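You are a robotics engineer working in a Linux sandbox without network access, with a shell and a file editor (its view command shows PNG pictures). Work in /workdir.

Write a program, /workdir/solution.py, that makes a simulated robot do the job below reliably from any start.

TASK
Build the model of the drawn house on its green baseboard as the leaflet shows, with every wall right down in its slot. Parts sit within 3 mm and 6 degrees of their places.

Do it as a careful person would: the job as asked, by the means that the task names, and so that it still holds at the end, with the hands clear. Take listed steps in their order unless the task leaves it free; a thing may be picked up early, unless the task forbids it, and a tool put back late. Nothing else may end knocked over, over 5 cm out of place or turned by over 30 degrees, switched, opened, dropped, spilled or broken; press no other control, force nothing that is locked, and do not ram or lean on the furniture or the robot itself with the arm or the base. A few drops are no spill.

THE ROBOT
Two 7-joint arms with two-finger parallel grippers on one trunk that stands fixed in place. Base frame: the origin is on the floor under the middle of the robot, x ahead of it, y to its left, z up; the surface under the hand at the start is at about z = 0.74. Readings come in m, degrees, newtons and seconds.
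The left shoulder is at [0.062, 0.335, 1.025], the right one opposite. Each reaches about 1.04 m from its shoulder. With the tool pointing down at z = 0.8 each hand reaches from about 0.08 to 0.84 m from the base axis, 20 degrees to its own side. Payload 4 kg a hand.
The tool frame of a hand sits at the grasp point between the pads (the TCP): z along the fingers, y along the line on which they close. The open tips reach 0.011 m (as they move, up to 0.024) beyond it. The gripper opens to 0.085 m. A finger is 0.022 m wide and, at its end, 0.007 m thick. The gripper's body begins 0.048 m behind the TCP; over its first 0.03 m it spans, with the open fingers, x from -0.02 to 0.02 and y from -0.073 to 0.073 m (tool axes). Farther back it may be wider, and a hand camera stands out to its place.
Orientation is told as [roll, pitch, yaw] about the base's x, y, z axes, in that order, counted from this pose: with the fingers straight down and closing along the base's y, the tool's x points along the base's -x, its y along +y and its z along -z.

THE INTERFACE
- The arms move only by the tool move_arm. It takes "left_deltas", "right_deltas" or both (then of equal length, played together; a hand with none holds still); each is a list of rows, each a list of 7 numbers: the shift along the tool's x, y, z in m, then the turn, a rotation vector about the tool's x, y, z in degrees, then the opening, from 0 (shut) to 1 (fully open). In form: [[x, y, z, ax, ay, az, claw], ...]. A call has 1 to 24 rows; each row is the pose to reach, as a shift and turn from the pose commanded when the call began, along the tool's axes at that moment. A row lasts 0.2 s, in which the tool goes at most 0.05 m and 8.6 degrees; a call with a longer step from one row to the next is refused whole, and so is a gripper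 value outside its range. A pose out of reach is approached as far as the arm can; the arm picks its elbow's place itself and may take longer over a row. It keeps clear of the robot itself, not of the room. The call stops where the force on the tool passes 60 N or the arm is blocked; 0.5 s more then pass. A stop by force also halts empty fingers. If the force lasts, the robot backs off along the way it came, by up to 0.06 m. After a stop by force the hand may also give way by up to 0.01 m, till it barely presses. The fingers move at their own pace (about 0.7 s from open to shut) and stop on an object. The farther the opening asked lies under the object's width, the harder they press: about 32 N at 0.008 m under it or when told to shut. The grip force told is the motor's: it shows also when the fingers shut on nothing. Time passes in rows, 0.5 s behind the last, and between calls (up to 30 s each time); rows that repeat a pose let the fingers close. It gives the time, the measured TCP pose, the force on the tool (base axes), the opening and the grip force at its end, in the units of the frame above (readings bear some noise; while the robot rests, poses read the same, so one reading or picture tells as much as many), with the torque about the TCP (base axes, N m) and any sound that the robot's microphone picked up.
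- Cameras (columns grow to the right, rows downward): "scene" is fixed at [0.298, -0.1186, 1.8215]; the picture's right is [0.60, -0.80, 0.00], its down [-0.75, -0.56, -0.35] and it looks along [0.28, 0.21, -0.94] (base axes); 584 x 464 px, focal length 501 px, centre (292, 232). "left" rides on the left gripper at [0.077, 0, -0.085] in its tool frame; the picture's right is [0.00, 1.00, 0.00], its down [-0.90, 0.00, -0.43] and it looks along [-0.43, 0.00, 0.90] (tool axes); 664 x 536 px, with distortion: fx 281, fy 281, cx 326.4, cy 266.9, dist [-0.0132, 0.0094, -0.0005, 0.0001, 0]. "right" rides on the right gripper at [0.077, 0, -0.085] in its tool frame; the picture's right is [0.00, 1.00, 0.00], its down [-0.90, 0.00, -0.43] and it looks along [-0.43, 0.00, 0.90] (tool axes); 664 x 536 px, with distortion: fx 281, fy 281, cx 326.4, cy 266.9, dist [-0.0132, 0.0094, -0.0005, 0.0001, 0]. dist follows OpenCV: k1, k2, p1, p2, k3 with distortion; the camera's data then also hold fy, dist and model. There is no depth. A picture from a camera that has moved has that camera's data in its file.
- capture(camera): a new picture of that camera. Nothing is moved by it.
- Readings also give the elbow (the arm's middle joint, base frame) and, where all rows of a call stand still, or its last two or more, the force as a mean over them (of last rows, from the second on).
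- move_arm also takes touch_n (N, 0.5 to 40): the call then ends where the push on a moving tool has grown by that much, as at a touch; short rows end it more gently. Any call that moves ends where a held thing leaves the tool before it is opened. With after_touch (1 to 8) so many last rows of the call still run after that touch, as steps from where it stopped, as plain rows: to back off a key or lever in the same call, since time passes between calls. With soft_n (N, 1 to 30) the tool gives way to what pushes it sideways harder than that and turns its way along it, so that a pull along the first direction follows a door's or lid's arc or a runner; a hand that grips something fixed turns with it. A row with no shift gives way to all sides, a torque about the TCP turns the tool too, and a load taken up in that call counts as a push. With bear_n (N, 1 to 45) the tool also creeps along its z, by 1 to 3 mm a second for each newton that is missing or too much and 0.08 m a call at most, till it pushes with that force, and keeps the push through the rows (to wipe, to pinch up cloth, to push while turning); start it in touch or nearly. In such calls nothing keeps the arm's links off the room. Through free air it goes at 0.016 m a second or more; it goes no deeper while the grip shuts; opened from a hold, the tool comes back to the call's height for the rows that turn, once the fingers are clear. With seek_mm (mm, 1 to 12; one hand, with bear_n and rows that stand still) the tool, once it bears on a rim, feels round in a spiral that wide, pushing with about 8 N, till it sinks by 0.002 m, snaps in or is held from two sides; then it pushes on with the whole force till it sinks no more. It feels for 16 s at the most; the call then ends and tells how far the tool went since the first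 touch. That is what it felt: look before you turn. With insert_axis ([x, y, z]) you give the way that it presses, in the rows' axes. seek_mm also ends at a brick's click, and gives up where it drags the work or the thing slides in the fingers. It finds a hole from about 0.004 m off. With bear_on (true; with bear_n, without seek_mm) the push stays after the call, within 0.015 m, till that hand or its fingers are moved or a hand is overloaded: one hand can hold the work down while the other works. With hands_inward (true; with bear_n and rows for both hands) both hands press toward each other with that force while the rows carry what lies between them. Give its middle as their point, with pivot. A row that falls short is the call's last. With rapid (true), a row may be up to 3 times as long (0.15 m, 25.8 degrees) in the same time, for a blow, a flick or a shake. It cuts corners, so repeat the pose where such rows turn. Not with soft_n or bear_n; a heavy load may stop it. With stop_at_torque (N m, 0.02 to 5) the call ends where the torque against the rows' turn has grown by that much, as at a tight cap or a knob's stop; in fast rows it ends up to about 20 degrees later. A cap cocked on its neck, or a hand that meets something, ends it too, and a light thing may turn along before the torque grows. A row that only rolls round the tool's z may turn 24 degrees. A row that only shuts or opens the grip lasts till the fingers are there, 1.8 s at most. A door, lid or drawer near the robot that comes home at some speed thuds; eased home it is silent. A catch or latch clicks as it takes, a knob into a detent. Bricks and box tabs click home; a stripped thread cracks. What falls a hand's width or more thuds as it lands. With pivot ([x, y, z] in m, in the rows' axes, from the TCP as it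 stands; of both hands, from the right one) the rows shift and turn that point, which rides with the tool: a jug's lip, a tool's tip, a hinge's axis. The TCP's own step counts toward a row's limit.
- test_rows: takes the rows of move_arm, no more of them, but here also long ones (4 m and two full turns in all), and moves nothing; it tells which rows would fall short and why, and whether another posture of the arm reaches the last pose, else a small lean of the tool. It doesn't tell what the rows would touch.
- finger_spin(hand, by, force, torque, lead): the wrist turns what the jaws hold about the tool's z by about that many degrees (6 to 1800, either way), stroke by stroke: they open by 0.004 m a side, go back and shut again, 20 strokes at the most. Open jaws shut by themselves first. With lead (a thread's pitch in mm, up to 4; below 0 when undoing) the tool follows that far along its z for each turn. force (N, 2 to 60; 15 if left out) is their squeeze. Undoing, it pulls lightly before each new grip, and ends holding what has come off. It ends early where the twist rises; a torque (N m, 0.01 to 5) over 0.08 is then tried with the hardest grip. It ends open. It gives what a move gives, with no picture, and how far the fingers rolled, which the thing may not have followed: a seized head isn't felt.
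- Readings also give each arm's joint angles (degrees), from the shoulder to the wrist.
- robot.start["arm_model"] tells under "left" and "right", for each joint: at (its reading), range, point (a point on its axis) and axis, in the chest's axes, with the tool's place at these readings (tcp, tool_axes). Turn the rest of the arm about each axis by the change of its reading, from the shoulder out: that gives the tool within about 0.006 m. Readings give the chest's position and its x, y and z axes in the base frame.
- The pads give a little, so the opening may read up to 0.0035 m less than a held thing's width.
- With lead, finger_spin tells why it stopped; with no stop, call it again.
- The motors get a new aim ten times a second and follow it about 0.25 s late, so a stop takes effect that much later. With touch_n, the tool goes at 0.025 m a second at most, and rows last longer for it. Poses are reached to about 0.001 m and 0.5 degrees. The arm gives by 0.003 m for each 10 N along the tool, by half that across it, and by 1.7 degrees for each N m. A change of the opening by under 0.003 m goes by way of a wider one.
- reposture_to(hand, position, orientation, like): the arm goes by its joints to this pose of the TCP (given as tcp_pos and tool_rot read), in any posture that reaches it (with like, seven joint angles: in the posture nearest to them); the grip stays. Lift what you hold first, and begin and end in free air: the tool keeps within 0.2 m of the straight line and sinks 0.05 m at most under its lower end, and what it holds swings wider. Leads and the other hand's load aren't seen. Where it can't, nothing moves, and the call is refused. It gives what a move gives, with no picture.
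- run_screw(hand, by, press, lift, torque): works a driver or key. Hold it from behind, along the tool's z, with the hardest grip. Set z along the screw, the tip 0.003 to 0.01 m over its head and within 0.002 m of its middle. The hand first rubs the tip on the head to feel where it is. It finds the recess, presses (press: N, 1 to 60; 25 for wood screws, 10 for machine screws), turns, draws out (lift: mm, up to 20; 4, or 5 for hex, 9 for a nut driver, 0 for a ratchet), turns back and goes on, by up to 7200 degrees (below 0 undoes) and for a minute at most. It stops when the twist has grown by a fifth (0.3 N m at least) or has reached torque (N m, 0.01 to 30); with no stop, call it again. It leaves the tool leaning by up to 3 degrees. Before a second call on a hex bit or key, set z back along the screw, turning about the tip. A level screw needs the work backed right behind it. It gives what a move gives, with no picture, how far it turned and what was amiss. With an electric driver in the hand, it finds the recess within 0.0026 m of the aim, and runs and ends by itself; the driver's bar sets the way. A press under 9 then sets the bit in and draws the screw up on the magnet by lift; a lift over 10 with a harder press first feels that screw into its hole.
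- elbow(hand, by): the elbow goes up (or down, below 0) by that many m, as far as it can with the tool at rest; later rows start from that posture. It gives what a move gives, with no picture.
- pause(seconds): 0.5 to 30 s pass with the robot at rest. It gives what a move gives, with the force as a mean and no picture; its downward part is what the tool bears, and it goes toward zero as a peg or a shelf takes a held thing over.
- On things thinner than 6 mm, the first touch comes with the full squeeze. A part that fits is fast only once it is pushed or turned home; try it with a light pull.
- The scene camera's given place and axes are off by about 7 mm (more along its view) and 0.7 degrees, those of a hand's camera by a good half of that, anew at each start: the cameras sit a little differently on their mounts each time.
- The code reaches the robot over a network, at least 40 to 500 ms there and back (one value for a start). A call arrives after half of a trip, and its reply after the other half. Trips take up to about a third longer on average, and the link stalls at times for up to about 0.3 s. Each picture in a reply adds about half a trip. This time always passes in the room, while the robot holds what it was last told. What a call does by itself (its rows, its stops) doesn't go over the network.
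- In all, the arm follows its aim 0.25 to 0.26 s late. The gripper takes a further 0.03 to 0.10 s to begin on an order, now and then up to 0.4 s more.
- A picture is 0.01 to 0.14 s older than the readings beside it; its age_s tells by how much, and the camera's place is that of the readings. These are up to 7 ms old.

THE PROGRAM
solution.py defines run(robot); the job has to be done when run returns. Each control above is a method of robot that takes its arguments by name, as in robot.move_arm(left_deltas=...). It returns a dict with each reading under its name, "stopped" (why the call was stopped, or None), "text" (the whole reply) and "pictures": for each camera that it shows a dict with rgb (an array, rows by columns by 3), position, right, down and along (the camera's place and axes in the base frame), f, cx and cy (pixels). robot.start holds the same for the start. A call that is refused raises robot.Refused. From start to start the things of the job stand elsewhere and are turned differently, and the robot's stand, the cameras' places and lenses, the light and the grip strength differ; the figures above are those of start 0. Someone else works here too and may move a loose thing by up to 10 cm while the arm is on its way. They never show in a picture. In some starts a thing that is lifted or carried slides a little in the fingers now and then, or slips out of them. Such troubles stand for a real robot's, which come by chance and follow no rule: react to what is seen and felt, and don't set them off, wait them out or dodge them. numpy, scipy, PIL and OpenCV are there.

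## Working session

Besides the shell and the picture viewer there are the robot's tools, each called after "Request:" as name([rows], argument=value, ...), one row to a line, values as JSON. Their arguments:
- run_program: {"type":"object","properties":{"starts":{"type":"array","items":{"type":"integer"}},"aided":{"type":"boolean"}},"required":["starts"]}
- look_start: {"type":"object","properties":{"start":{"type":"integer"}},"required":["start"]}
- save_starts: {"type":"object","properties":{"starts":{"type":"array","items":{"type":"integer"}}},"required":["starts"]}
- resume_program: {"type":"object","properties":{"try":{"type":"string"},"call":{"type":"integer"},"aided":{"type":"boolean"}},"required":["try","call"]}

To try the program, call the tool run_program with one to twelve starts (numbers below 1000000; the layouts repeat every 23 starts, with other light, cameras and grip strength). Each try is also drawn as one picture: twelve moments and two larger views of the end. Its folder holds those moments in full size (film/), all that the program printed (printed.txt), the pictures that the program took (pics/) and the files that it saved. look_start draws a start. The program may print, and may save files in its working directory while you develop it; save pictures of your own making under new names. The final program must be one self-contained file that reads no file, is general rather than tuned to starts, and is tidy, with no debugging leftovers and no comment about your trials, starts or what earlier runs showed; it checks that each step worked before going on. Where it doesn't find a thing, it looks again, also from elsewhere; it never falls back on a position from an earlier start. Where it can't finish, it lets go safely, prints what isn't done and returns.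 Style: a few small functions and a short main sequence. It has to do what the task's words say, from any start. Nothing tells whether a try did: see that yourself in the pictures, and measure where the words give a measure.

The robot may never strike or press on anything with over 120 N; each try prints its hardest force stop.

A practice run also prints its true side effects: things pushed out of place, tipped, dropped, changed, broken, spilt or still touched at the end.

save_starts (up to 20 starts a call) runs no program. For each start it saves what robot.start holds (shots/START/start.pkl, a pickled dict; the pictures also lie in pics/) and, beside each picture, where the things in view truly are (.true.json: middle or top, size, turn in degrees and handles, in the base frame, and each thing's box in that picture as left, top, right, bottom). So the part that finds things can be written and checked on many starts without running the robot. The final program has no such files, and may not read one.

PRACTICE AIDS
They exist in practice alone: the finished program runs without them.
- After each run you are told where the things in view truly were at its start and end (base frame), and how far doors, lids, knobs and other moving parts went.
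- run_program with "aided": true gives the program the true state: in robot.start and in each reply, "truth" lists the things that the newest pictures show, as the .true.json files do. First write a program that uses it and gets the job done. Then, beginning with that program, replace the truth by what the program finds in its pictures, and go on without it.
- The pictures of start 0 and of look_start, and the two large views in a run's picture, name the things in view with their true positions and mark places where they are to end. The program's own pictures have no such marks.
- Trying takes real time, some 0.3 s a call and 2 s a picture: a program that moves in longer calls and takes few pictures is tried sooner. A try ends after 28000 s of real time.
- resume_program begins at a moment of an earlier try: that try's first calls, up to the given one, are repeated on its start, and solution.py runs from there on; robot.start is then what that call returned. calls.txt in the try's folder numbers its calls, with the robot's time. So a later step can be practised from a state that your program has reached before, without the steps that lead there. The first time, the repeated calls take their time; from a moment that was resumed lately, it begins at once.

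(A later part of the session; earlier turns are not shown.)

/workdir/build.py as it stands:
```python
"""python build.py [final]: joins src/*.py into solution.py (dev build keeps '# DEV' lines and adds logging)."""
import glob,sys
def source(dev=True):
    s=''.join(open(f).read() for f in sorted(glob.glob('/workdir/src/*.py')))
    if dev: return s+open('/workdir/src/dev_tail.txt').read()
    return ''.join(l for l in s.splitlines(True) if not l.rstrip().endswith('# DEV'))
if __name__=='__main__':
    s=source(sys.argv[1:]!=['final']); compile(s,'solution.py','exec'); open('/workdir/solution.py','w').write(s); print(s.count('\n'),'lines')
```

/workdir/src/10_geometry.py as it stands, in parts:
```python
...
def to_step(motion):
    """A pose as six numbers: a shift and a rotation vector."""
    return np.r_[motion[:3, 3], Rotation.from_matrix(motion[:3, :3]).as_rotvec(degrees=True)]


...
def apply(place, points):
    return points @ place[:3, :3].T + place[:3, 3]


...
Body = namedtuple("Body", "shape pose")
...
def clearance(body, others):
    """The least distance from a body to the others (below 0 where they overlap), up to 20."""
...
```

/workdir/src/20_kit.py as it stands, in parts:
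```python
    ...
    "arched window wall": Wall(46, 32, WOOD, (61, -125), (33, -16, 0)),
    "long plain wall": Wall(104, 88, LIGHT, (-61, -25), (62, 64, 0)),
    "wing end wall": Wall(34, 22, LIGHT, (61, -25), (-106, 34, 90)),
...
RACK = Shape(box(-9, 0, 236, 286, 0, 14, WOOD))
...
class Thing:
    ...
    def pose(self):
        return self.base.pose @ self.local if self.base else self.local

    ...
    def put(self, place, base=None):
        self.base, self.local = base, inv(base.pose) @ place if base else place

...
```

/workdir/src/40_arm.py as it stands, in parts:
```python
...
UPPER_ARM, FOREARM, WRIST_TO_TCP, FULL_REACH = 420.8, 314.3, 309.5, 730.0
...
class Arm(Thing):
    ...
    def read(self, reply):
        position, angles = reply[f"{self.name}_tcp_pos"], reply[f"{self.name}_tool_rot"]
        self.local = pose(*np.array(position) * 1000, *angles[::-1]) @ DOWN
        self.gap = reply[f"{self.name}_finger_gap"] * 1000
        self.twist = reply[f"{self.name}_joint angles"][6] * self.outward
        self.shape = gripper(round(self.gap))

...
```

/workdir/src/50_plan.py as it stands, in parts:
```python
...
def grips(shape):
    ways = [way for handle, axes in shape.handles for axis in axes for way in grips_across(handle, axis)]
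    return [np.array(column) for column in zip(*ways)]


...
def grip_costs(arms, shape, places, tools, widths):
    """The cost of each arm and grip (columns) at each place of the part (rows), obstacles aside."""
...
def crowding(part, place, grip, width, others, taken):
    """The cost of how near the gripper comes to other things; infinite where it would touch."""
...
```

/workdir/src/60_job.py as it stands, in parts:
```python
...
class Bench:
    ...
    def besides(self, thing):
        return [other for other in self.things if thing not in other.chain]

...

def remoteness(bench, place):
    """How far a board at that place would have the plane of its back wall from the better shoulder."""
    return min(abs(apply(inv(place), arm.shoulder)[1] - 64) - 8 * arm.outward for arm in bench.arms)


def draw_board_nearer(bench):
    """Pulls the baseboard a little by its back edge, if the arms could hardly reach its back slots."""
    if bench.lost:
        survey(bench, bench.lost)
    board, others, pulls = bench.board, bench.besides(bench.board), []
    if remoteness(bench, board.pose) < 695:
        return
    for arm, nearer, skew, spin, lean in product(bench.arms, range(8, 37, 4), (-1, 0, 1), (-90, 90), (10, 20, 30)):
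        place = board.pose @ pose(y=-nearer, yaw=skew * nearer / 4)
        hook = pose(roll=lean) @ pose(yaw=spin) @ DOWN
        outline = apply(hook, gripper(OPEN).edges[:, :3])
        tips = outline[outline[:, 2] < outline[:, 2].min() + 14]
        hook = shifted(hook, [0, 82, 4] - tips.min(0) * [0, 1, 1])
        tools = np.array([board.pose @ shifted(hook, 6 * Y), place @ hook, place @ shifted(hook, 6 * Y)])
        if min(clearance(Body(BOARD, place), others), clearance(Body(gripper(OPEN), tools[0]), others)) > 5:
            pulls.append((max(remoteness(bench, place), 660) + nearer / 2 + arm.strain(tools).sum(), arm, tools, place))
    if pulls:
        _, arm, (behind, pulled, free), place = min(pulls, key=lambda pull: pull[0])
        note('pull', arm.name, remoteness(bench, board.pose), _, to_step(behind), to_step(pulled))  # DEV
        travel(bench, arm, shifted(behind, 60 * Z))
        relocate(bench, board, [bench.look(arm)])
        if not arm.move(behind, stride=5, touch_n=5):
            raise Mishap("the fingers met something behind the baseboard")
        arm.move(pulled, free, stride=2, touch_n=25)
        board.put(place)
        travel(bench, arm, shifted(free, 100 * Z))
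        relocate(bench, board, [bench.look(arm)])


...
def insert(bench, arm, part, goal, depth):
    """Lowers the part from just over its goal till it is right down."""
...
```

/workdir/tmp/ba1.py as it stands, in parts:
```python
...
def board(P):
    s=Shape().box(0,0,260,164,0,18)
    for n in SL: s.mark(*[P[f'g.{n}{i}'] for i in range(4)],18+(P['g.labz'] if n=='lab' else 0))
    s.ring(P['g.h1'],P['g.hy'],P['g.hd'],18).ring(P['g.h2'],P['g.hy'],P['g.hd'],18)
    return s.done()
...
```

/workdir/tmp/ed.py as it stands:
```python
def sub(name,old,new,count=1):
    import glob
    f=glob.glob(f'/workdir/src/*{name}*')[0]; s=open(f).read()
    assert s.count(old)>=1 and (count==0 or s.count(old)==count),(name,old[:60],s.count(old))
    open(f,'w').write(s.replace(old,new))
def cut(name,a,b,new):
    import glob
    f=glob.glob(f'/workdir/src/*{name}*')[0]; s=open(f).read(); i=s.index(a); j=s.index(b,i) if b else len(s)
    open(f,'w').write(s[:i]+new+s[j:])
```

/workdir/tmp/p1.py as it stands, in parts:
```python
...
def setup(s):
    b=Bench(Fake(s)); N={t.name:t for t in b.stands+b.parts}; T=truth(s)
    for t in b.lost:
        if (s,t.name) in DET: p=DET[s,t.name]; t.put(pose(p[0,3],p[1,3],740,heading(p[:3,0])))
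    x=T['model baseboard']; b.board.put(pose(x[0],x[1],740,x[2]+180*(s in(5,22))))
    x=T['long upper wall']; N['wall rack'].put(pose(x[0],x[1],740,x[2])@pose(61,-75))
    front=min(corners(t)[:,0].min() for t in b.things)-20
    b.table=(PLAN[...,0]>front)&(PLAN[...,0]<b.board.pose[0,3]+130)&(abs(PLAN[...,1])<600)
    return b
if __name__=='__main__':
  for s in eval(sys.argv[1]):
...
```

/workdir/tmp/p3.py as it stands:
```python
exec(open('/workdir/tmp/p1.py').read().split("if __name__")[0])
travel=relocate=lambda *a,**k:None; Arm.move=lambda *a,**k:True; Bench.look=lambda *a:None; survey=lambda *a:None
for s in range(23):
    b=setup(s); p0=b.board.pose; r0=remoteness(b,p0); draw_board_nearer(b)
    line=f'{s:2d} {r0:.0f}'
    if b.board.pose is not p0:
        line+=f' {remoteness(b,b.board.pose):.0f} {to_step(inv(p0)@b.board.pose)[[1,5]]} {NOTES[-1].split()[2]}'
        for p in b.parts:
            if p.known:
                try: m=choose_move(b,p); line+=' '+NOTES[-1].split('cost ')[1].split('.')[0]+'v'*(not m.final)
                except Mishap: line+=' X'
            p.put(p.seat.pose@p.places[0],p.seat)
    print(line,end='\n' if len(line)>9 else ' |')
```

```bash
cd /workdir && cat > tmp/p4.py <<'E'
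exec(open('/workdir/tmp/p1.py').read().split("if __name__")[0])
for s in (8,9,10,16,20,7,18):
    b=setup(s); print(s,'board',to_step(b.board.pose)[[0,1,5]],'rack',to_step(b.stands[1].pose)[[0,1,5]],'room',[round(clearance(Body(RACK,b.stands[1].pose@pose(y=-d)),b.besides(b.stands[1]))) for d in(0,20,40)])
    for p in b.parts:
        if p.name in('long plain wall','long upper wall'):
            line='    '+p.name
            T,W=grips(p.shape)
            for tag,pl in(('rack',p.pose),('house',p.seat.pose@p.places[0])):
                c=grip_costs(b.arms,p.shape,np.array([pl]),T,W).reshape(2,-1); line+=' | '+tag
                for a,ca in zip(b.arms,c):
                    ok=[g for g in np.flatnonzero(np.isfinite(ca)) if np.isfinite(crowding(p,pl,T[g],W[g],b.besides(p),False))]
                    ln=sorted({round(np.degrees(np.arcsin((pl@T[g])[1,2]))) for g in ok})
                    line+=f' {a.name[0]} {abs(apply(inv(pl),a.shoulder)[1]):.0f} {ln[:1]+ln[-1:]}'
            print(line)
        p.put(p.seat.pose@p.places[0],p.seat)
E
python tmp/p4.py
```

```text
8 board [ 720. -113.  -90.] rack [661.91 205.01 -93.  ] room [20, 20, 20]
    long plain wall | rack l 583 [-52, 52] r 548 [30, 52] | house l 724 [] r 724 [22, 45]
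    long upper wall | rack l 683 [-52, 37] r 648 [52, 52] | house l 724 [] r 724 []
9 board [694. -52. -93.] rack [664.17 216.42 -88.  ] room [20, 20, 20]
    long plain wall | rack l 575 [-52, 52] r 598 [30, 52] | house l 717 [] r 682 [7, 52]
    long upper wall | rack l 675 [-52, 37] r 698 [] | house l 717 [] r 682 [15, 52]
10 board [723. -63. -93.] rack [698.13 241.59 -97.  ] room [20, 20, 20]
    long plain wall | rack l 619 [-52, 52] r 539 [37, 52] | house l 747 [] r 712 [22, 52]
    long upper wall | rack l 719 [0, 30] r 639 [] | house l 747 [] r 712 [30, 52]
16 board [722. -17. -89.] rack [648.17 299.42 -88.  ] room [20, 20, 20]
    long plain wall | rack l 562 [-52, 52] r 585 [37, 52] | house l 720 [] r 731 []
    long upper wall | rack l 662 [-52, 52] r 685 [] | house l 720 [] r 731 []
20 board [715. -87. -86.] rack [654.17 191.42 -88.  ] room [20, 20, 20]
    long plain wall | rack l 564 [-52, 52] r 587 [30, 52] | house l 688 [] r 734 []
    long upper wall | rack l 664 [-52, 37] r 687 [] | house l 688 [] r 734 []
7 board [744.  91. -81.] rack [654.44 389.92 -86.  ] room [20, 20, 20]
    long plain wall | rack l 572 [-52, 52] r 618 [] | house l 702 [-52, -44] r 805 []
    long upper wall | rack l 672 [-37, 52] r 718 [] | house l 702 [-52, -44] r 805 []
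18 board [693. -44. -93.] rack [611.47 267.02 -81.  ] room [20, 20, 20]
    long plain wall | rack l 510 [-52, 52] r 613 [30, 52] | house l 716 [] r 681 [7, 52]
    long upper wall | rack l 610 [-52, 52] r 713 [] | house l 716 [] r 681 [15, 52]
```

```bash
cd /workdir && cat > tmp/e1.py <<'E'
import sys; sys.path.insert(0,'/workdir/tmp')
from ed import *
cut('job','def remoteness(','def draw_board','''def remoteness(bench, place):
    """How far the nearer arm would have to stretch for the back wall, were the baseboard at that place."""
    wrists = apply(place, np.array([(62 + aside, 64, 360) for aside in (-200, 200)]))
    return cdist(wrists, [arm.shoulder for arm in bench.arms]).min()


''')
sub('job','board.pose) < 695:','board.pose) < FULL_REACH - 8:')
sub('job','max(remoteness(bench, place), 660)','max(remoteness(bench, place), FULL_REACH - 40)')
E
python tmp/e1.py; python build.py; (time python tmp/p3.py) 2>&1 | grep -v '^$'
```

```text
1242 lines
 0 693 | 1 683 | 2 719 | 3 595 | 4 641 | 5 684 | 6 677 | 7 735 690 [-28.   7.] left 1 2 2 0 2 2 0 0 0 0 0 3 1 2 2 0 3 6v 4 1
 8 729 687 [-20.  -5.] right 0 1 6 2 1 4 0 2 7v 0 0 1 0 4 7v 3 6v 2 1 0
 9 688 |10 717 |11 633 |12 724 692 [-20.   5.] left 5v 2 2 0 1 2 0 0 0 0 0 3 1 1 2 0 3 6v 5 1
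13 724 690 [-16.  -4.] left 0 1 2 0 1 4 0 0 1 0 0 3 0 0 2 0 5 5 3 0
14 672 |15 647 |16 736 685 [-24.  -6.] right 1 2 2 1 3 6v 0 0 5 0 0 2 0 1 2 1 7v 3 1 1
17 676 |18 688 |19 722 690 [-20.   5.] left 0 1 2 0 1 2 0 0 0 0 0 5 3 2 0 4 6v 4
20 741 690 [-24.  -6.] right 0 1 3 2 1 3 0 1 4 0 0 1 0 3 2 2 6v 2 1 0
21 611 |22 691 |
real	0m15.920s
user	0m16.716s
sys	0m0.217s
```

Request:
run_program(starts=[23,24,25,26,28,30,31,32,33,35,39,43])

```text
start 23: the program ran to its end; ended at 831 s after 435 calls; force stops 0; side effects: none; picture: runs/012_start23/film.png
truly, at the start (base frame, m): model baseboard middle [0.678, 0.118, 0.749], turned -91.0 degrees; arched door wall middle [0.688, 0.322, 0.777], turned -91.0 degrees; arched window wall middle [0.538, 0.324, 0.777], turned -91.0 degrees; tall glazed wall middle [0.588, 0.323, 0.777], turned -91.0 degrees; short plain wall middle [0.788, 0.321, 0.777], turned -91.0 degrees; long plain wall middle [0.639, 0.444, 0.777], turned -91.0 degrees; wing end wall middle [0.638, 0.322, 0.777], turned -91.0 degrees; wing back wall middle [0.689, 0.444, 0.777], turned -91.0 degrees; wing window wall middle [0.539, 0.445, 0.777], turned -91.0 degrees; short upper wall middle [0.789, 0.443, 0.774], turned -91.0 degrees; long upper wall middle [0.739, 0.443, 0.774], turned -91.0 degrees; low glazed wall middle [0.738, 0.321, 0.774], turned -91.0 degrees; long boarded wall middle [0.589, 0.445, 0.774], turned -91.0 degrees; porch column middle [0.477, 0.216, 0.777], turned -97.0 degrees; porch column middle [0.471, 0.166, 0.777], turned -97.0 degrees; model staircase middle [0.514, 0.015, 0.766], turned 157.0 degrees
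truly, at the end (base frame, m): model baseboard middle [0.678, 0.118, 0.749], turned -91.0 degrees; arched door wall middle [0.66, 0.033, 0.781], turned -91.0 degrees; arched window wall middle [0.661, 0.085, 0.781], turned -91.0 degrees; tall glazed wall middle [0.7, 0.008, 0.781], turned -1.0 degrees; long plain wall middle [0.741, 0.055, 0.781], turned -91.0 degrees; wing window wall middle [0.69, 0.168, 0.782], turned 89.0 degrees; short upper wall middle [0.702, 0.103, 0.845], turned 179.0 degrees; long upper wall middle [0.666, 0.293, 0.76], turned 47.0 degrees; low glazed wall middle [0.701, 0.008, 0.845], turned -1.0 degrees; long boarded wall middle [0.661, 0.056, 0.844], turned 89.0 degrees; porch column middle [0.62, 0.015, 0.781], turned -113.0 degrees; porch column middle [0.621, 0.099, 0.781], turned -91.0 degrees; porch deck middle [0.68, 0.056, 0.827], turned -91.0 degrees; wing canopy middle [0.703, 0.173, 0.824], turned -91.0 degrees; wing upper storey middle [0.493, -0.385, 0.76], turned -58.0 degrees; water tank roof middle [0.741, -0.301, 0.755], turned 13.0 degrees
^^^^^^^^^^^^^^
  File "solution.py", line 1165, in run
    persist(bench, install, part)
    ~~~~~~~^^^^^^^^^^^^^^^^^^^^^^
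  File "solution.py", line 1144, in persist
    return step(bench, *details)
  File "solution.py", line 1115, in install
    find_fallen(bench, part)
    ~~~~~~~~~~~^^^^^^^^^^^^^
  File "solution.py", line 1109, in find_fallen
    raise ValueError('fallen')
ValueError: fallen

calls 436 pics 155 cpu 94

start 24: the program ran to its end; ended at 944 s after 464 calls; force stops 0; side effects: none; picture: runs/012_start24/film.png
truly, at the start (base frame, m): model baseboard middle [0.665, 0.05, 0.749], turned -90.0 degrees; arched door wall middle [0.674, 0.275, 0.777], turned -79.0 degrees; arched window wall middle [0.526, 0.246, 0.777], turned -79.0 degrees; tall glazed wall middle [0.576, 0.256, 0.777], turned -79.0 degrees; short plain wall middle [0.772, 0.294, 0.777], turned -79.0 degrees; long plain wall middle [0.601, 0.385, 0.777], turned -79.0 degrees; wing end wall middle [0.625, 0.265, 0.777], turned -79.0 degrees; wing back wall middle [0.65, 0.395, 0.777], turned -79.0 degrees; wing window wall middle [0.503, 0.366, 0.777], turned -79.0 degrees; short upper wall middle [0.748, 0.414, 0.774], turned -79.0 degrees; long upper wall middle [0.699, 0.404, 0.774], turned -79.0 degrees; low glazed wall middle [0.723, 0.285, 0.774], turned -79.0 degrees; long boarded wall middle [0.552, 0.375, 0.774], turned -79.0 degrees; porch column middle [0.526, 0.083, 0.777], turned -105.0 degrees; porch column middle [0.513, 0.035, 0.777], turned -105.0 degrees; model staircase middle [0.518, -0.046, 0.766], turned 53.0 degrees
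truly, at the end (base frame, m): model baseboard middle [0.665, 0.05, 0.749], turned -90.0 degrees; arched window wall middle [0.649, 0.017, 0.781], turned -91.0 degrees; short plain wall middle [0.689, 0.035, 0.781], turned -1.0 degrees; wing end wall middle [0.699, 0.155, 0.781], turned 0.0 degrees; wing back wall middle [0.721, 0.1, 0.781], turned -90.0 degrees; wing window wall middle [0.677, 0.1, 0.781], turned -90.0 degrees; short upper wall middle [0.689, 0.036, 0.845], turned 0.0 degrees; long boarded wall middle [0.648, -0.013, 0.844], turned -90.0 degrees; porch column middle [0.609, 0.03, 0.781], turned -91.0 degrees; porch column middle [0.609, -0.054, 0.781], turned -113.0 degrees; porch deck middle [0.666, -0.013, 0.826], turned -90.0 degrees; wing canopy middle [0.689, 0.106, 0.823], turned -90.0 degrees; wing upper storey middle [0.698, 0.099, 0.844], turned -90.0 degrees; skylight roof middle [0.699, 0.099, 0.87], turned 90.0 degrees; water tank roof middle [0.688, -0.011, 0.883], turned -90.0 degrees; slotted wall holder middle [0.636, 0.339, 0.747], turned -79.0 degrees
calls 465 pics 170 cpu 115

start 25: the program ran to its end; ended at 1028 s after 504 calls; force stops 0; side effects: none; picture: runs/012_start25/film.png
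truly, at the start (base frame, m): model baseboard middle [0.706, 0.05, 0.749], turned -91.0 degrees; arched door wall middle [0.667, 0.274, 0.777], turned -91.0 degrees; arched window wall middle [0.517, 0.277, 0.777], turned -91.0 degrees; tall glazed wall middle [0.567, 0.276, 0.777], turned -91.0 degrees; short plain wall middle [0.767, 0.272, 0.777], turned -91.0 degrees; long plain wall middle [0.619, 0.397, 0.777], turned -91.0 degrees; wing end wall middle [0.617, 0.275, 0.777], turned -91.0 degrees; wing back wall middle [0.669, 0.396, 0.777], turned -91.0 degrees; wing window wall middle [0.519, 0.399, 0.777], turned -91.0 degrees; short upper wall middle [0.769, 0.394, 0.774], turned -91.0 degrees; long upper wall middle [0.719, 0.395, 0.774], turned -91.0 degrees; low glazed wall middle [0.717, 0.273, 0.774], turned -91.0 degrees; long boarded wall middle [0.569, 0.398, 0.774], turned -91.0 degrees; porch column middle [0.578, 0.14, 0.777], turned -104.0 degrees; porch column middle [0.566, 0.091, 0.777], turned -104.0 degrees; model staircase middle [0.579, -0.019, 0.766], turned -144.0 degrees
truly, at the end (base frame, m): model baseboard middle [0.706, 0.051, 0.749], turned -91.0 degrees; arched window wall middle [0.689, 0.018, 0.781], turned -90.0 degrees; short plain wall middle [0.73, 0.036, 0.781], turned -1.0 degrees; wing window wall middle [0.718, 0.101, 0.782], turned 89.0 degrees; short upper wall middle [0.729, 0.036, 0.845], turned 179.0 degrees; long upper wall middle [0.768, -0.013, 0.845], turned 90.0 degrees; long boarded wall middle [0.689, -0.012, 0.844], turned 90.0 degrees; porch column middle [0.649, -0.052, 0.781], turned -134.0 degrees; porch column middle [0.65, 0.032, 0.781], turned -91.0 degrees; porch deck middle [0.706, -0.012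, 0.827], turned -90.0 degrees; wing canopy middle [0.731, 0.107, 0.824], turned -91.0 degrees; wing upper storey middle [0.74, 0.101, 0.844], turned 89.0 degrees; skylight roof middle [0.739, 0.101, 0.87], turned -91.0 degrees; water tank roof middle [0.728, -0.011, 0.883], turned 90.0 degrees; slotted wall holder middle [0.643, 0.345, 0.747], turned -91.0 degrees
calls 505 pics 183 cpu 105

start 26: the program ran to its end; ended at 1032 s after 487 calls; force stops 0; side effects: none; picture: runs/012_start26/film.png
truly, at the start (base frame, m): model baseboard middle [0.604, 0.045, 0.749], turned -96.0 degrees; arched door wall middle [0.61, 0.287, 0.777], turned -78.0 degrees; arched window wall middle [0.463, 0.257, 0.777], turned -78.0 degrees; tall glazed wall middle [0.512, 0.267, 0.777], turned -78.0 degrees; short plain wall middle [0.708, 0.307, 0.777], turned -78.0 degrees; long plain wall middle [0.536, 0.396, 0.777], turned -78.0 degrees; wing end wall middle [0.561, 0.277, 0.777], turned -78.0 degrees; wing back wall middle [0.585, 0.407, 0.777], turned -78.0 degrees; wing window wall middle [0.438, 0.376, 0.777], turned -78.0 degrees; short upper wall middle [0.683, 0.427, 0.774], turned -78.0 degrees; long upper wall middle [0.634, 0.417, 0.774], turned -78.0 degrees; low glazed wall middle [0.659, 0.297, 0.774], turned -78.0 degrees; long boarded wall middle [0.487, 0.386, 0.774], turned -78.0 degrees; porch column middle [0.471, 0.1, 0.777], turned -89.0 degrees; porch column middle [0.472, 0.05, 0.777], turned -89.0 degrees; model staircase middle [0.431, -0.053, 0.766], turned 26.0 degrees
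truly, at the end (base frame, m): model baseboard middle [0.604, 0.045, 0.749], turned -96.0 degrees; arched window wall middle [0.585, 0.014, 0.781], turned -96.0 degrees; short plain wall middle [0.627, 0.029, 0.781], turned -6.0 degrees; wing end wall middle [0.649, 0.147, 0.781], turned -6.0 degrees; wing window wall middle [0.621, 0.094, 0.781], turned -96.0 degrees; short upper wall middle [0.628, 0.029, 0.844], turned -5.0 degrees; long boarded wall middle [0.583, -0.014, 0.844], turned -95.0 degrees; porch column middle [0.538, -0.053, 0.781], turned -96.0 degrees; porch column middle [0.547, 0.031, 0.781], turned -96.0 degrees; porch deck middle [0.601, -0.016, 0.826], turned -96.0 degrees; wing canopy middle [0.634, 0.098, 0.823], turned -96.0 degrees; wing upper storey middle [0.643, 0.09, 0.844], turned 84.0 degrees; skylight roof middle [0.644, 0.09, 0.87], turned -96.0 degrees; water tank roof middle [0.623, -0.018, 0.883], turned 84.0 degrees; slotted wall holder middle [0.571, 0.351, 0.747], turned -78.0 degrees
calls 488 pics 179 cpu 99

start 28: the program ran to its end; ended at 507 s after 226 calls; force stops 0; side effects: none; picture: runs/012_start28/film.png
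truly, at the start (base frame, m): model baseboard middle [0.683, 0.062, 0.749], turned 86.0 degrees; arched door wall middle [0.682, 0.288, 0.777], turned -89.0 degrees; arched window wall middle [0.532, 0.286, 0.777], turned -89.0 degrees; tall glazed wall middle [0.582, 0.287, 0.777], turned -89.0 degrees; short plain wall middle [0.782, 0.289, 0.777], turned -89.0 degrees; long plain wall middle [0.63, 0.409, 0.777], turned -89.0 degrees; wing end wall middle [0.632, 0.287, 0.777], turned -89.0 degrees; wing back wall middle [0.68, 0.41, 0.777], turned -89.0 degrees; wing window wall middle [0.53, 0.408, 0.777], turned -89.0 degrees; short upper wall middle [0.78, 0.411, 0.774], turned -89.0 degrees; long upper wall middle [0.73, 0.41, 0.774], turned -89.0 degrees; low glazed wall middle [0.732, 0.288, 0.774], turned -89.0 degrees; long boarded wall middle [0.58, 0.409, 0.774], turned -89.0 degrees; porch column middle [0.553, 0.16, 0.777], turned -98.0 degrees; porch column middle [0.546, 0.11, 0.777], turned -98.0 degrees; model staircase middle [0.841, 0.071, 0.766], turned 20.0 degrees
truly, at the end (base frame, m): model baseboard middle [0.683, 0.062, 0.749], turned 86.0 degrees; arched door wall middle [0.706, 0.147, 0.781], turned -94.0 degrees; arched window wall middle [0.701, 0.094, 0.781], turned -95.0 degrees; tall glazed wall middle [0.668, 0.174, 0.781], turned -4.0 degrees; short plain wall middle [0.66, 0.078, 0.781], turned 175.0 degrees; long plain wall middle [0.624, 0.13, 0.781], turned 85.0 degrees; wing end wall middle [0.641, -0.04, 0.781], turned -4.0 degrees; wing back wall middle [0.672, 0.342, 0.784], turned -122.0 degrees; wing window wall middle [0.667, 0.013, 0.781], turned 85.0 degrees; short upper wall middle [0.781, 0.411, 0.774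], turned -90.0 degrees; long upper wall middle [0.731, 0.41, 0.774], turned -90.0 degrees; low glazed wall middle [0.732, 0.288, 0.774], turned -90.0 degrees; long boarded wall middle [0.581, 0.409, 0.774], turned -90.0 degrees; porch column middle [0.553, 0.16, 0.777], turned -98.0 degrees; porch column middle [0.546, 0.11, 0.777], turned -98.0 degrees; model staircase middle [0.664, 0.126, 0.776], turned 86.0 degrees
^^^^^^^^^^^^^^
  File "solution.py", line 1165, in run
    persist(bench, install, part)
    ~~~~~~~^^^^^^^^^^^^^^^^^^^^^^
  File "solution.py", line 1144, in persist
    return step(bench, *details)
  File "solution.py", line 1115, in install
    find_fallen(bench, part)
    ~~~~~~~~~~~^^^^^^^^^^^^^
  File "solution.py", line 1109, in find_fallen
    raise ValueError('fallen')
ValueError: fallen

calls 227 pics 81 cpu 59

start 30: the program ran to its end; ended at 1046 s after 500 calls; force stops 0; side effects: none; picture: runs/012_start30/film.png
truly, at the start (base frame, m): model baseboard middle [0.744, 0.091, 0.749], turned -81.0 degrees; arched door wall middle [0.683, 0.331, 0.777], turned -86.0 degrees; arched window wall middle [0.533, 0.322, 0.777], turned -86.0 degrees; tall glazed wall middle [0.583, 0.325, 0.777], turned -86.0 degrees; short plain wall middle [0.783, 0.337, 0.777], turned -86.0 degrees; long plain wall middle [0.626, 0.45, 0.777], turned -86.0 degrees; wing end wall middle [0.633, 0.328, 0.777], turned -86.0 degrees; wing back wall middle [0.675, 0.453, 0.777], turned -86.0 degrees; wing window wall middle [0.526, 0.443, 0.777], turned -86.0 degrees; short upper wall middle [0.775, 0.459, 0.774], turned -86.0 degrees; long upper wall middle [0.725, 0.456, 0.774], turned -86.0 degrees; low glazed wall middle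 [0.733, 0.334, 0.774], turned -86.0 degrees; long boarded wall middle [0.576, 0.447, 0.774], turned -86.0 degrees; porch column middle [0.522, 0.097, 0.777], turned -86.0 degrees; porch column middle [0.526, 0.047, 0.777], turned -86.0 degrees; model staircase middle [0.598, -0.034, 0.766], turned 27.0 degrees
truly, at the end (base frame, m): model baseboard middle [0.719, 0.086, 0.749], turned -75.0 degrees; arched window wall middle [0.712, 0.05, 0.781], turned -75.0 degrees; short plain wall middle [0.746, 0.079, 0.781], turned -165.0 degrees; short upper wall middle [0.747, 0.077, 0.844], turned -165.0 degrees; long upper wall middle [0.798, 0.041, 0.844], turned 105.0 degrees; long boarded wall middle [0.721, 0.021, 0.844], turned 105.0 degrees; porch column middle [0.67, 0.052, 0.781], turned -75.0 degrees; porch deck middle [0.738, 0.025, 0.826], turned -75.0 degrees; wing canopy middle [0.729, 0.145, 0.823], turned -75.0 degrees; wing upper storey middle [0.74, 0.14, 0.844], turned 105.0 degrees; skylight roof middle [0.739, 0.141, 0.87], turned -75.0 degrees; water tank roof middle [0.76, 0.031, 0.882], turned -75.0 degrees; slotted wall holder middle [0.653, 0.399, 0.747], turned -87.0 degrees
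calls 501 pics 183 cpu 104

start 31: the program ran to its end; ended at 253 s after 111 calls; force stops 0; side effects: none; picture: runs/012_start31/film.png
truly, at the start (base frame, m): model baseboard middle [0.72, -0.113, 0.749], turned -90.0 degrees; arched door wall middle [0.683, 0.142, 0.777], turned -93.0 degrees; arched window wall middle [0.534, 0.15, 0.777], turned -93.0 degrees; tall glazed wall middle [0.584, 0.147, 0.777], turned -93.0 degrees; short plain wall middle [0.783, 0.137, 0.777], turned -93.0 degrees; long plain wall middle [0.64, 0.267, 0.777], turned -93.0 degrees; wing end wall middle [0.633, 0.145, 0.777], turned -93.0 degrees; wing back wall middle [0.69, 0.264, 0.777], turned -93.0 degrees; wing window wall middle [0.54, 0.272, 0.777], turned -93.0 degrees; short upper wall middle [0.789, 0.259, 0.774], turned -93.0 degrees; long upper wall middle [0.739, 0.262, 0.774], turned -93.0 degrees; low glazed wall middle [0.733, 0.14, 0.774], turned -93.0 degrees; long boarded wall middle [0.59, 0.269, 0.774], turned -93.0 degrees; porch column middle [0.561, -0.084, 0.777], turned -77.0 degrees; porch column middle [0.572, -0.133, 0.777], turned -77.0 degrees; model staircase middle [0.566, -0.204, 0.766], turned 117.0 degrees
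truly, at the end (base frame, m): model baseboard middle [0.702, -0.111, 0.749], turned -95.0 degrees; arched door wall middle [0.683, 0.142, 0.777], turned -93.0 degrees; arched window wall middle [0.534, 0.15, 0.777], turned -93.0 degrees; tall glazed wall middle [0.717, -0.223, 0.781], turned 175.0 degrees; short plain wall middle [0.762, -0.005, 0.762], turned -36.0 degrees; long plain wall middle [0.64, 0.267, 0.777], turned -93.0 degrees; wing end wall middle [0.633, 0.145, 0.777], turned -93.0 degrees; wing back wall middle [0.69, 0.264, 0.777], turned -93.0 degrees; wing window wall middle [0.54, 0.272, 0.777], turned -93.0 degrees; short upper wall middle [0.789, 0.259, 0.774], turned -93.0 degrees; long upper wall middle [0.739, 0.262, 0.774], turned -93.0 degrees; low glazed wall middle [0.733, 0.14, 0.774], turned -93.0 degrees; long boarded wall middle [0.59, 0.269, 0.774], turned -93.0 degrees; porch column middle [0.561, -0.084, 0.777], turned -77.0 degrees; porch column middle [0.572, -0.133, 0.777], turned -77.0 degrees; model staircase middle [0.721, -0.175, 0.776], turned -95.0 degrees
^^^^^^^^^^^^^^
  File "solution.py", line 1165, in run
    persist(bench, install, part)
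    ~~~~~~~^^^^^^^^^^^^^^^^^^^^^^
  File "solution.py", line 1144, in persist
    return step(bench, *details)
  File "solution.py", line 1115, in install
    find_fallen(bench, part)
    ~~~~~~~~~~~^^^^^^^^^^^^^
  File "solution.py", line 1109, in find_fallen
    raise ValueError('fallen')
ValueError: fallen

calls 112 pics 41 cpu 42

start 32: the program ran to its end; ended at 1005 s after 515 calls; force stops 0; side effects: none; picture: runs/012_start32/film.png
truly, at the start (base frame, m): model baseboard middle [0.694, -0.052, 0.749], turned -93.0 degrees; arched door wall middle [0.692, 0.156, 0.777], turned -88.0 degrees; arched window wall middle [0.542, 0.149, 0.777], turned -88.0 degrees; tall glazed wall middle [0.592, 0.151, 0.777], turned -88.0 degrees; short plain wall middle [0.792, 0.16, 0.777], turned -88.0 degrees; long plain wall middle [0.637, 0.275, 0.777], turned -88.0 degrees; wing end wall middle [0.642, 0.154, 0.777], turned -88.0 degrees; wing back wall middle [0.687, 0.278, 0.777], turned -88.0 degrees; wing window wall middle [0.537, 0.271, 0.777], turned -88.0 degrees; short upper wall middle [0.787, 0.282, 0.774], turned -88.0 degrees; long upper wall middle [0.737, 0.28, 0.774], turned -88.0 degrees; low glazed wall middle [0.742, 0.158, 0.774], turned -88.0 degrees; long boarded wall middle [0.587, 0.273, 0.774], turned -88.0 degrees; porch column middle [0.53, 0.006, 0.777], turned -88.0 degrees; porch column middle [0.532, -0.044, 0.777], turned -88.0 degrees; model staircase middle [0.825, -0.059, 0.766], turned 10.0 degrees
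truly, at the end (base frame, m): model baseboard middle [0.694, -0.052, 0.749], turned -93.0 degrees; arched window wall middle [0.676, -0.085, 0.781], turned -92.0 degrees; tall glazed wall middle [0.713, -0.163, 0.781], turned 177.0 degrees; short plain wall middle [0.717, -0.068, 0.781], turned 177.0 degrees; wing window wall middle [0.708, -0.003, 0.781], turned 87.0 degrees; short upper wall middle [0.716, -0.068, 0.845], turned -3.0 degrees; low glazed wall middle [0.712, -0.164, 0.844], turned -3.0 degrees; long boarded wall middle [0.674, -0.114, 0.844], turned 87.0 degrees; porch column middle [0.637, -0.07, 0.781], turned -93.0 degrees; porch column middle [0.633, -0.154, 0.781], turned -115.0 degrees; porch deck middle [0.692, -0.115, 0.826], turned -93.0 degrees; wing canopy middle [0.721, 0.001, 0.823], turned -93.0 degrees; wing upper storey middle [0.73, -0.006, 0.844], turned -93.0 degrees; skylight roof middle [0.729, -0.006, 0.87], turned -93.0 degrees; water tank roof middle [0.714, -0.114, 0.883], turned 87.0 degrees
calls 516 pics 188 cpu 138

start 33: the program ran to its end; ended at 1251 s after 597 calls; force stops 0; side effects: none; picture: runs/012_start33/film.png
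truly, at the start (base frame, m): model baseboard middle [0.723, -0.063, 0.749], turned -93.0 degrees; arched door wall middle [0.716, 0.177, 0.777], turned -97.0 degrees; arched window wall middle [0.567, 0.196, 0.777], turned -97.0 degrees; tall glazed wall middle [0.617, 0.19, 0.777], turned -97.0 degrees; short plain wall middle [0.815, 0.165, 0.777], turned -97.0 degrees; long plain wall middle [0.681, 0.305, 0.777], turned -97.0 degrees; wing end wall middle [0.667, 0.183, 0.777], turned -97.0 degrees; wing back wall middle [0.731, 0.299, 0.777], turned -97.0 degrees; wing window wall middle [0.582, 0.317, 0.777], turned -97.0 degrees; short upper wall middle [0.83, 0.287, 0.774], turned -97.0 degrees; long upper wall middle [0.78, 0.293, 0.774], turned -97.0 degrees; low glazed wall middle [0.766, 0.171, 0.774], turned -97.0 degrees; long boarded wall middle [0.632, 0.311, 0.774], turned -97.0 degrees; porch column middle [0.556, 0.067, 0.777], turned -113.0 degrees; porch column middle [0.537, 0.021, 0.777], turned -113.0 degrees; model staircase middle [0.575, -0.138, 0.766], turned -106.0 degrees
truly, at the end (base frame, m): model baseboard middle [0.723, -0.063, 0.749], turned -93.0 degrees; arched window wall middle [0.705, -0.096, 0.781], turned -93.0 degrees; short plain wall middle [0.746, -0.078, 0.781], turned 177.0 degrees; wing window wall middle [0.738, -0.013, 0.781], turned -93.0 degrees; short upper wall middle [0.747, -0.078, 0.844], turned 177.0 degrees; long boarded wall middle [0.705, -0.124, 0.844], turned -93.0 degrees; porch column middle [0.661, -0.163, 0.781], turned -139.0 degrees; porch column middle [0.666, -0.08, 0.781], turned -116.0 degrees; porch deck middle [0.722, -0.125, 0.826], turned -93.0 degrees; wing canopy middle [0.752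, -0.009, 0.823], turned -93.0 degrees; wing upper storey middle [0.761, -0.016, 0.844], turned -93.0 degrees; skylight roof middle [0.761, -0.016, 0.87], turned -93.0 degrees; water tank roof middle [0.744, -0.126, 0.882], turned 87.0 degrees
calls 598 pics 214 cpu 111

start 35: the program ran to its end; ended at 963 s after 516 calls; force stops 0; side effects: none; picture: runs/012_start35/film.png
truly, at the start (base frame, m): model baseboard middle [0.735, 0.113, 0.749], turned -81.0 degrees; arched door wall middle [0.683, 0.346, 0.777], turned -92.0 degrees; arched window wall middle [0.533, 0.352, 0.777], turned -92.0 degrees; tall glazed wall middle [0.583, 0.35, 0.777], turned -92.0 degrees; short plain wall middle [0.783, 0.342, 0.777], turned -92.0 degrees; long plain wall middle [0.639, 0.47, 0.777], turned -92.0 degrees; wing end wall middle [0.633, 0.348, 0.777], turned -92.0 degrees; wing back wall middle [0.688, 0.468, 0.777], turned -92.0 degrees; wing window wall middle [0.539, 0.474, 0.777], turned -92.0 degrees; short upper wall middle [0.788, 0.464, 0.774], turned -92.0 degrees; long upper wall middle [0.738, 0.466, 0.774], turned -92.0 degrees; low glazed wall middle [0.733, 0.344, 0.774], turned -92.0 degrees; long boarded wall middle [0.589, 0.472, 0.774], turned -92.0 degrees; porch column middle [0.534, 0.076, 0.777], turned -99.0 degrees; porch column middle [0.526, 0.027, 0.777], turned -99.0 degrees; model staircase middle [0.536, 0.147, 0.766], turned -13.0 degrees
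truly, at the end (base frame, m): model baseboard middle [0.716, 0.109, 0.749], turned -76.0 degrees; arched window wall middle [0.708, 0.073, 0.781], turned 104.0 degrees; short plain wall middle [0.743, 0.101, 0.781], turned -166.0 degrees; wing window wall middle [0.715, 0.16, 0.781], turned 104.0 degrees; short upper wall middle [0.743, 0.101, 0.845], turned -166.0 degrees; low glazed wall middle [0.767, 0.007, 0.844], turned -166.0 degrees; long boarded wall middle [0.715, 0.044, 0.845], turned 104.0 degrees; porch column middle [0.688, -0.006, 0.781], turned -98.0 degrees; porch column middle [0.667, 0.075, 0.781], turned -92.0 degrees; porch deck middle [0.734, 0.048, 0.826], turned -76.0 degrees; wing canopy middle [0.726, 0.169, 0.823], turned -76.0 degrees; wing upper storey middle [0.736, 0.164, 0.844], turned -76.0 degrees; skylight roof middle [0.736, 0.165, 0.87], turned -76.0 degrees; water tank roof middle [0.752, 0.056, 0.883], turned -76.0 degrees; slotted wall holder middle [0.661, 0.417, 0.747], turned -92.0 degrees
calls 517 pics 186 cpu 114

start 39: the program ran to its end; ended at 1173 s after 515 calls; force stops 0; side effects: none; picture: runs/012_start39/film.png
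truly, at the start (base frame, m): model baseboard middle [0.722, -0.017, 0.749], turned -89.0 degrees; arched door wall middle [0.677, 0.239, 0.777], turned -88.0 degrees; arched window wall middle [0.527, 0.232, 0.777], turned -88.0 degrees; tall glazed wall middle [0.577, 0.234, 0.777], turned -88.0 degrees; short plain wall middle [0.777, 0.243, 0.777], turned -88.0 degrees; long plain wall middle [0.621, 0.358, 0.777], turned -88.0 degrees; wing end wall middle [0.627, 0.237, 0.777], turned -88.0 degrees; wing back wall middle [0.671, 0.361, 0.777], turned -88.0 degrees; wing window wall middle [0.522, 0.354, 0.777], turned -88.0 degrees; short upper wall middle [0.771, 0.365, 0.774], turned -88.0 degrees; long upper wall middle [0.721, 0.363, 0.774], turned -88.0 degrees; low glazed wall middle [0.727, 0.241, 0.774], turned -88.0 degrees; long boarded wall middle [0.572, 0.356, 0.774], turned -88.0 degrees; porch column middle [0.597, 0.043, 0.777], turned -108.0 degrees; porch column middle [0.582, -0.004, 0.777], turned -108.0 degrees; model staircase middle [0.531, -0.038, 0.766], turned 93.0 degrees
truly, at the end (base frame, m): model baseboard middle [0.705, -0.015, 0.749], turned -94.0 degrees; arched window wall middle [0.687, -0.047, 0.781], turned -94.0 degrees; short plain wall middle [0.728, -0.031, 0.781], turned -4.0 degrees; wing window wall middle [0.72, 0.034, 0.781], turned -94.0 degrees; short upper wall middle [0.729, -0.031, 0.844], turned 176.0 degrees; long boarded wall middle [0.685, -0.077, 0.844], turned -94.0 degrees; porch column middle [0.648, -0.031, 0.781], turned -94.0 degrees; porch column middle [0.642, -0.115, 0.781], turned -117.0 degrees; porch deck middle [0.703, -0.077, 0.826], turned -94.0 degrees; wing canopy middle [0.735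, 0.039, 0.823], turned -94.0 degrees; wing upper storey middle [0.743, 0.031, 0.844], turned 86.0 degrees; skylight roof middle [0.743, 0.03, 0.87], turned -94.0 degrees; water tank roof middle [0.725, -0.079, 0.882], turned 85.0 degrees
calls 516 pics 188 cpu 106

start 43: the program ran to its end; ended at 286 s after 130 calls; force stops 0; side effects: none; picture: runs/012_start43/film.png
truly, at the start (base frame, m): model baseboard middle [0.715, -0.088, 0.749], turned -86.0 degrees; arched door wall middle [0.681, 0.132, 0.777], turned -88.0 degrees; arched window wall middle [0.532, 0.127, 0.777], turned -88.0 degrees; tall glazed wall middle [0.582, 0.128, 0.777], turned -88.0 degrees; short plain wall middle [0.781, 0.135, 0.777], turned -88.0 degrees; long plain wall middle [0.627, 0.252, 0.777], turned -88.0 degrees; wing end wall middle [0.632, 0.13, 0.777], turned -88.0 degrees; wing back wall middle [0.677, 0.254, 0.777], turned -88.0 degrees; wing window wall middle [0.528, 0.249, 0.777], turned -88.0 degrees; short upper wall middle [0.777, 0.257, 0.774], turned -88.0 degrees; long upper wall middle [0.727, 0.255, 0.774], turned -88.0 degrees; low glazed wall middle [0.731, 0.133, 0.774], turned -88.0 degrees; long boarded wall middle [0.577, 0.25, 0.774], turned -88.0 degrees; porch column middle [0.465, -0.142, 0.777], turned -88.0 degrees; porch column middle [0.466, -0.192, 0.777], turned -88.0 degrees; model staircase middle [0.629, -0.272, 0.766], turned 90.0 degrees
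truly, at the end (base frame, m): model baseboard middle [0.689, -0.088, 0.749], turned -92.0 degrees; arched door wall middle [0.712, -0.065, 0.762], turned 1.0 degrees; arched window wall middle [0.532, 0.127, 0.777], turned -88.0 degrees; tall glazed wall middle [0.709, -0.199, 0.781], turned 178.0 degrees; short plain wall middle [0.712, -0.103, 0.781], turned -2.0 degrees; long plain wall middle [0.627, 0.252, 0.777], turned -88.0 degrees; wing end wall middle [0.632, 0.13, 0.777], turned -88.0 degrees; wing back wall middle [0.677, 0.254, 0.777], turned -88.0 degrees; wing window wall middle [0.528, 0.249, 0.777], turned -88.0 degrees; short upper wall middle [0.777, 0.257, 0.774], turned -88.0 degrees; long upper wall middle [0.727, 0.255, 0.774], turned -88.0 degrees; low glazed wall middle [0.731, 0.133, 0.774], turned -88.0 degrees; long boarded wall middle [0.577, 0.25, 0.774], turned -88.0 degrees; porch column middle [0.465, -0.142, 0.777], turned -88.0 degrees; porch column middle [0.466, -0.192, 0.777], turned -88.0 degrees; model staircase middle [0.71, -0.15, 0.776], turned -92.0 degrees
^^^^^^^^^^^^^^
  File "solution.py", line 1165, in run
    persist(bench, install, part)
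    ~~~~~~~^^^^^^^^^^^^^^^^^^^^^^
  File "solution.py", line 1144, in persist
    return step(bench, *details)
  File "solution.py", line 1115, in install
    find_fallen(bench, part)
    ~~~~~~~~~~~^^^^^^^^^^^^^
  File "solution.py", line 1109, in find_fallen
    raise ValueError('fallen')
ValueError: fallen

calls 131 pics 48 cpu 46
```

```bash
cd /workdir; ls -l --time-style=+%T runs/012*/notes.txt | awk '{print $6,$7}'
```

```text
16:02:10 runs/012_start23/notes.txt
16:05:10 runs/012_start24/notes.txt
16:05:09 runs/012_start25/notes.txt
16:05:05 runs/012_start26/notes.txt
15:53:13 runs/012_start28/notes.txt
16:06:28 runs/012_start30/notes.txt
15:49:26 runs/012_start31/notes.txt
16:05:00 runs/012_start32/notes.txt
16:10:34 runs/012_start33/notes.txt
16:05:39 runs/012_start35/notes.txt
16:08:28 runs/012_start39/notes.txt
15:49:39 runs/012_start43/notes.txt
```

```bash
cd /workdir && ls && ls runs 2>/dev/null | head -50; wc -l src/*; cat build.py
```

```text
build.py
pics
runs
shots
solution.py
src
start0
tmp
002_start1
004_start0
005_start4
006_start4
007_start4
008_start3
009_start3
010_start3
011_start0
011_start3
011_start4
012_start23
012_start24
012_start25
012_start26
012_start28
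012_start30
012_start31
012_start32
012_start33
012_start35
012_start39
012_start43
  179 src/10_geometry.py
  134 src/20_kit.py
  234 src/30_vision.py
  160 src/40_arm.py
  114 src/50_plan.py
  347 src/60_job.py
   74 src/dev_tail.txt
 1242 total
"""python build.py [final]: joins src/*.py into solution.py (dev build keeps '# DEV' lines and adds logging)."""
import glob,sys
def source(dev=True):
    s=''.join(open(f).read() for f in sorted(glob.glob('/workdir/src/*.py')))
    if dev: return s+open('/workdir/src/dev_tail.txt').read()
    return ''.join(l for l in s.splitlines(True) if not l.rstrip().endswith('# DEV'))
if __name__=='__main__':
    s=source(sys.argv[1:]!=['final']); compile(s,'solution.py','exec'); open('/workdir/solution.py','w').write(s); print(s.count('\n'),'lines')
```

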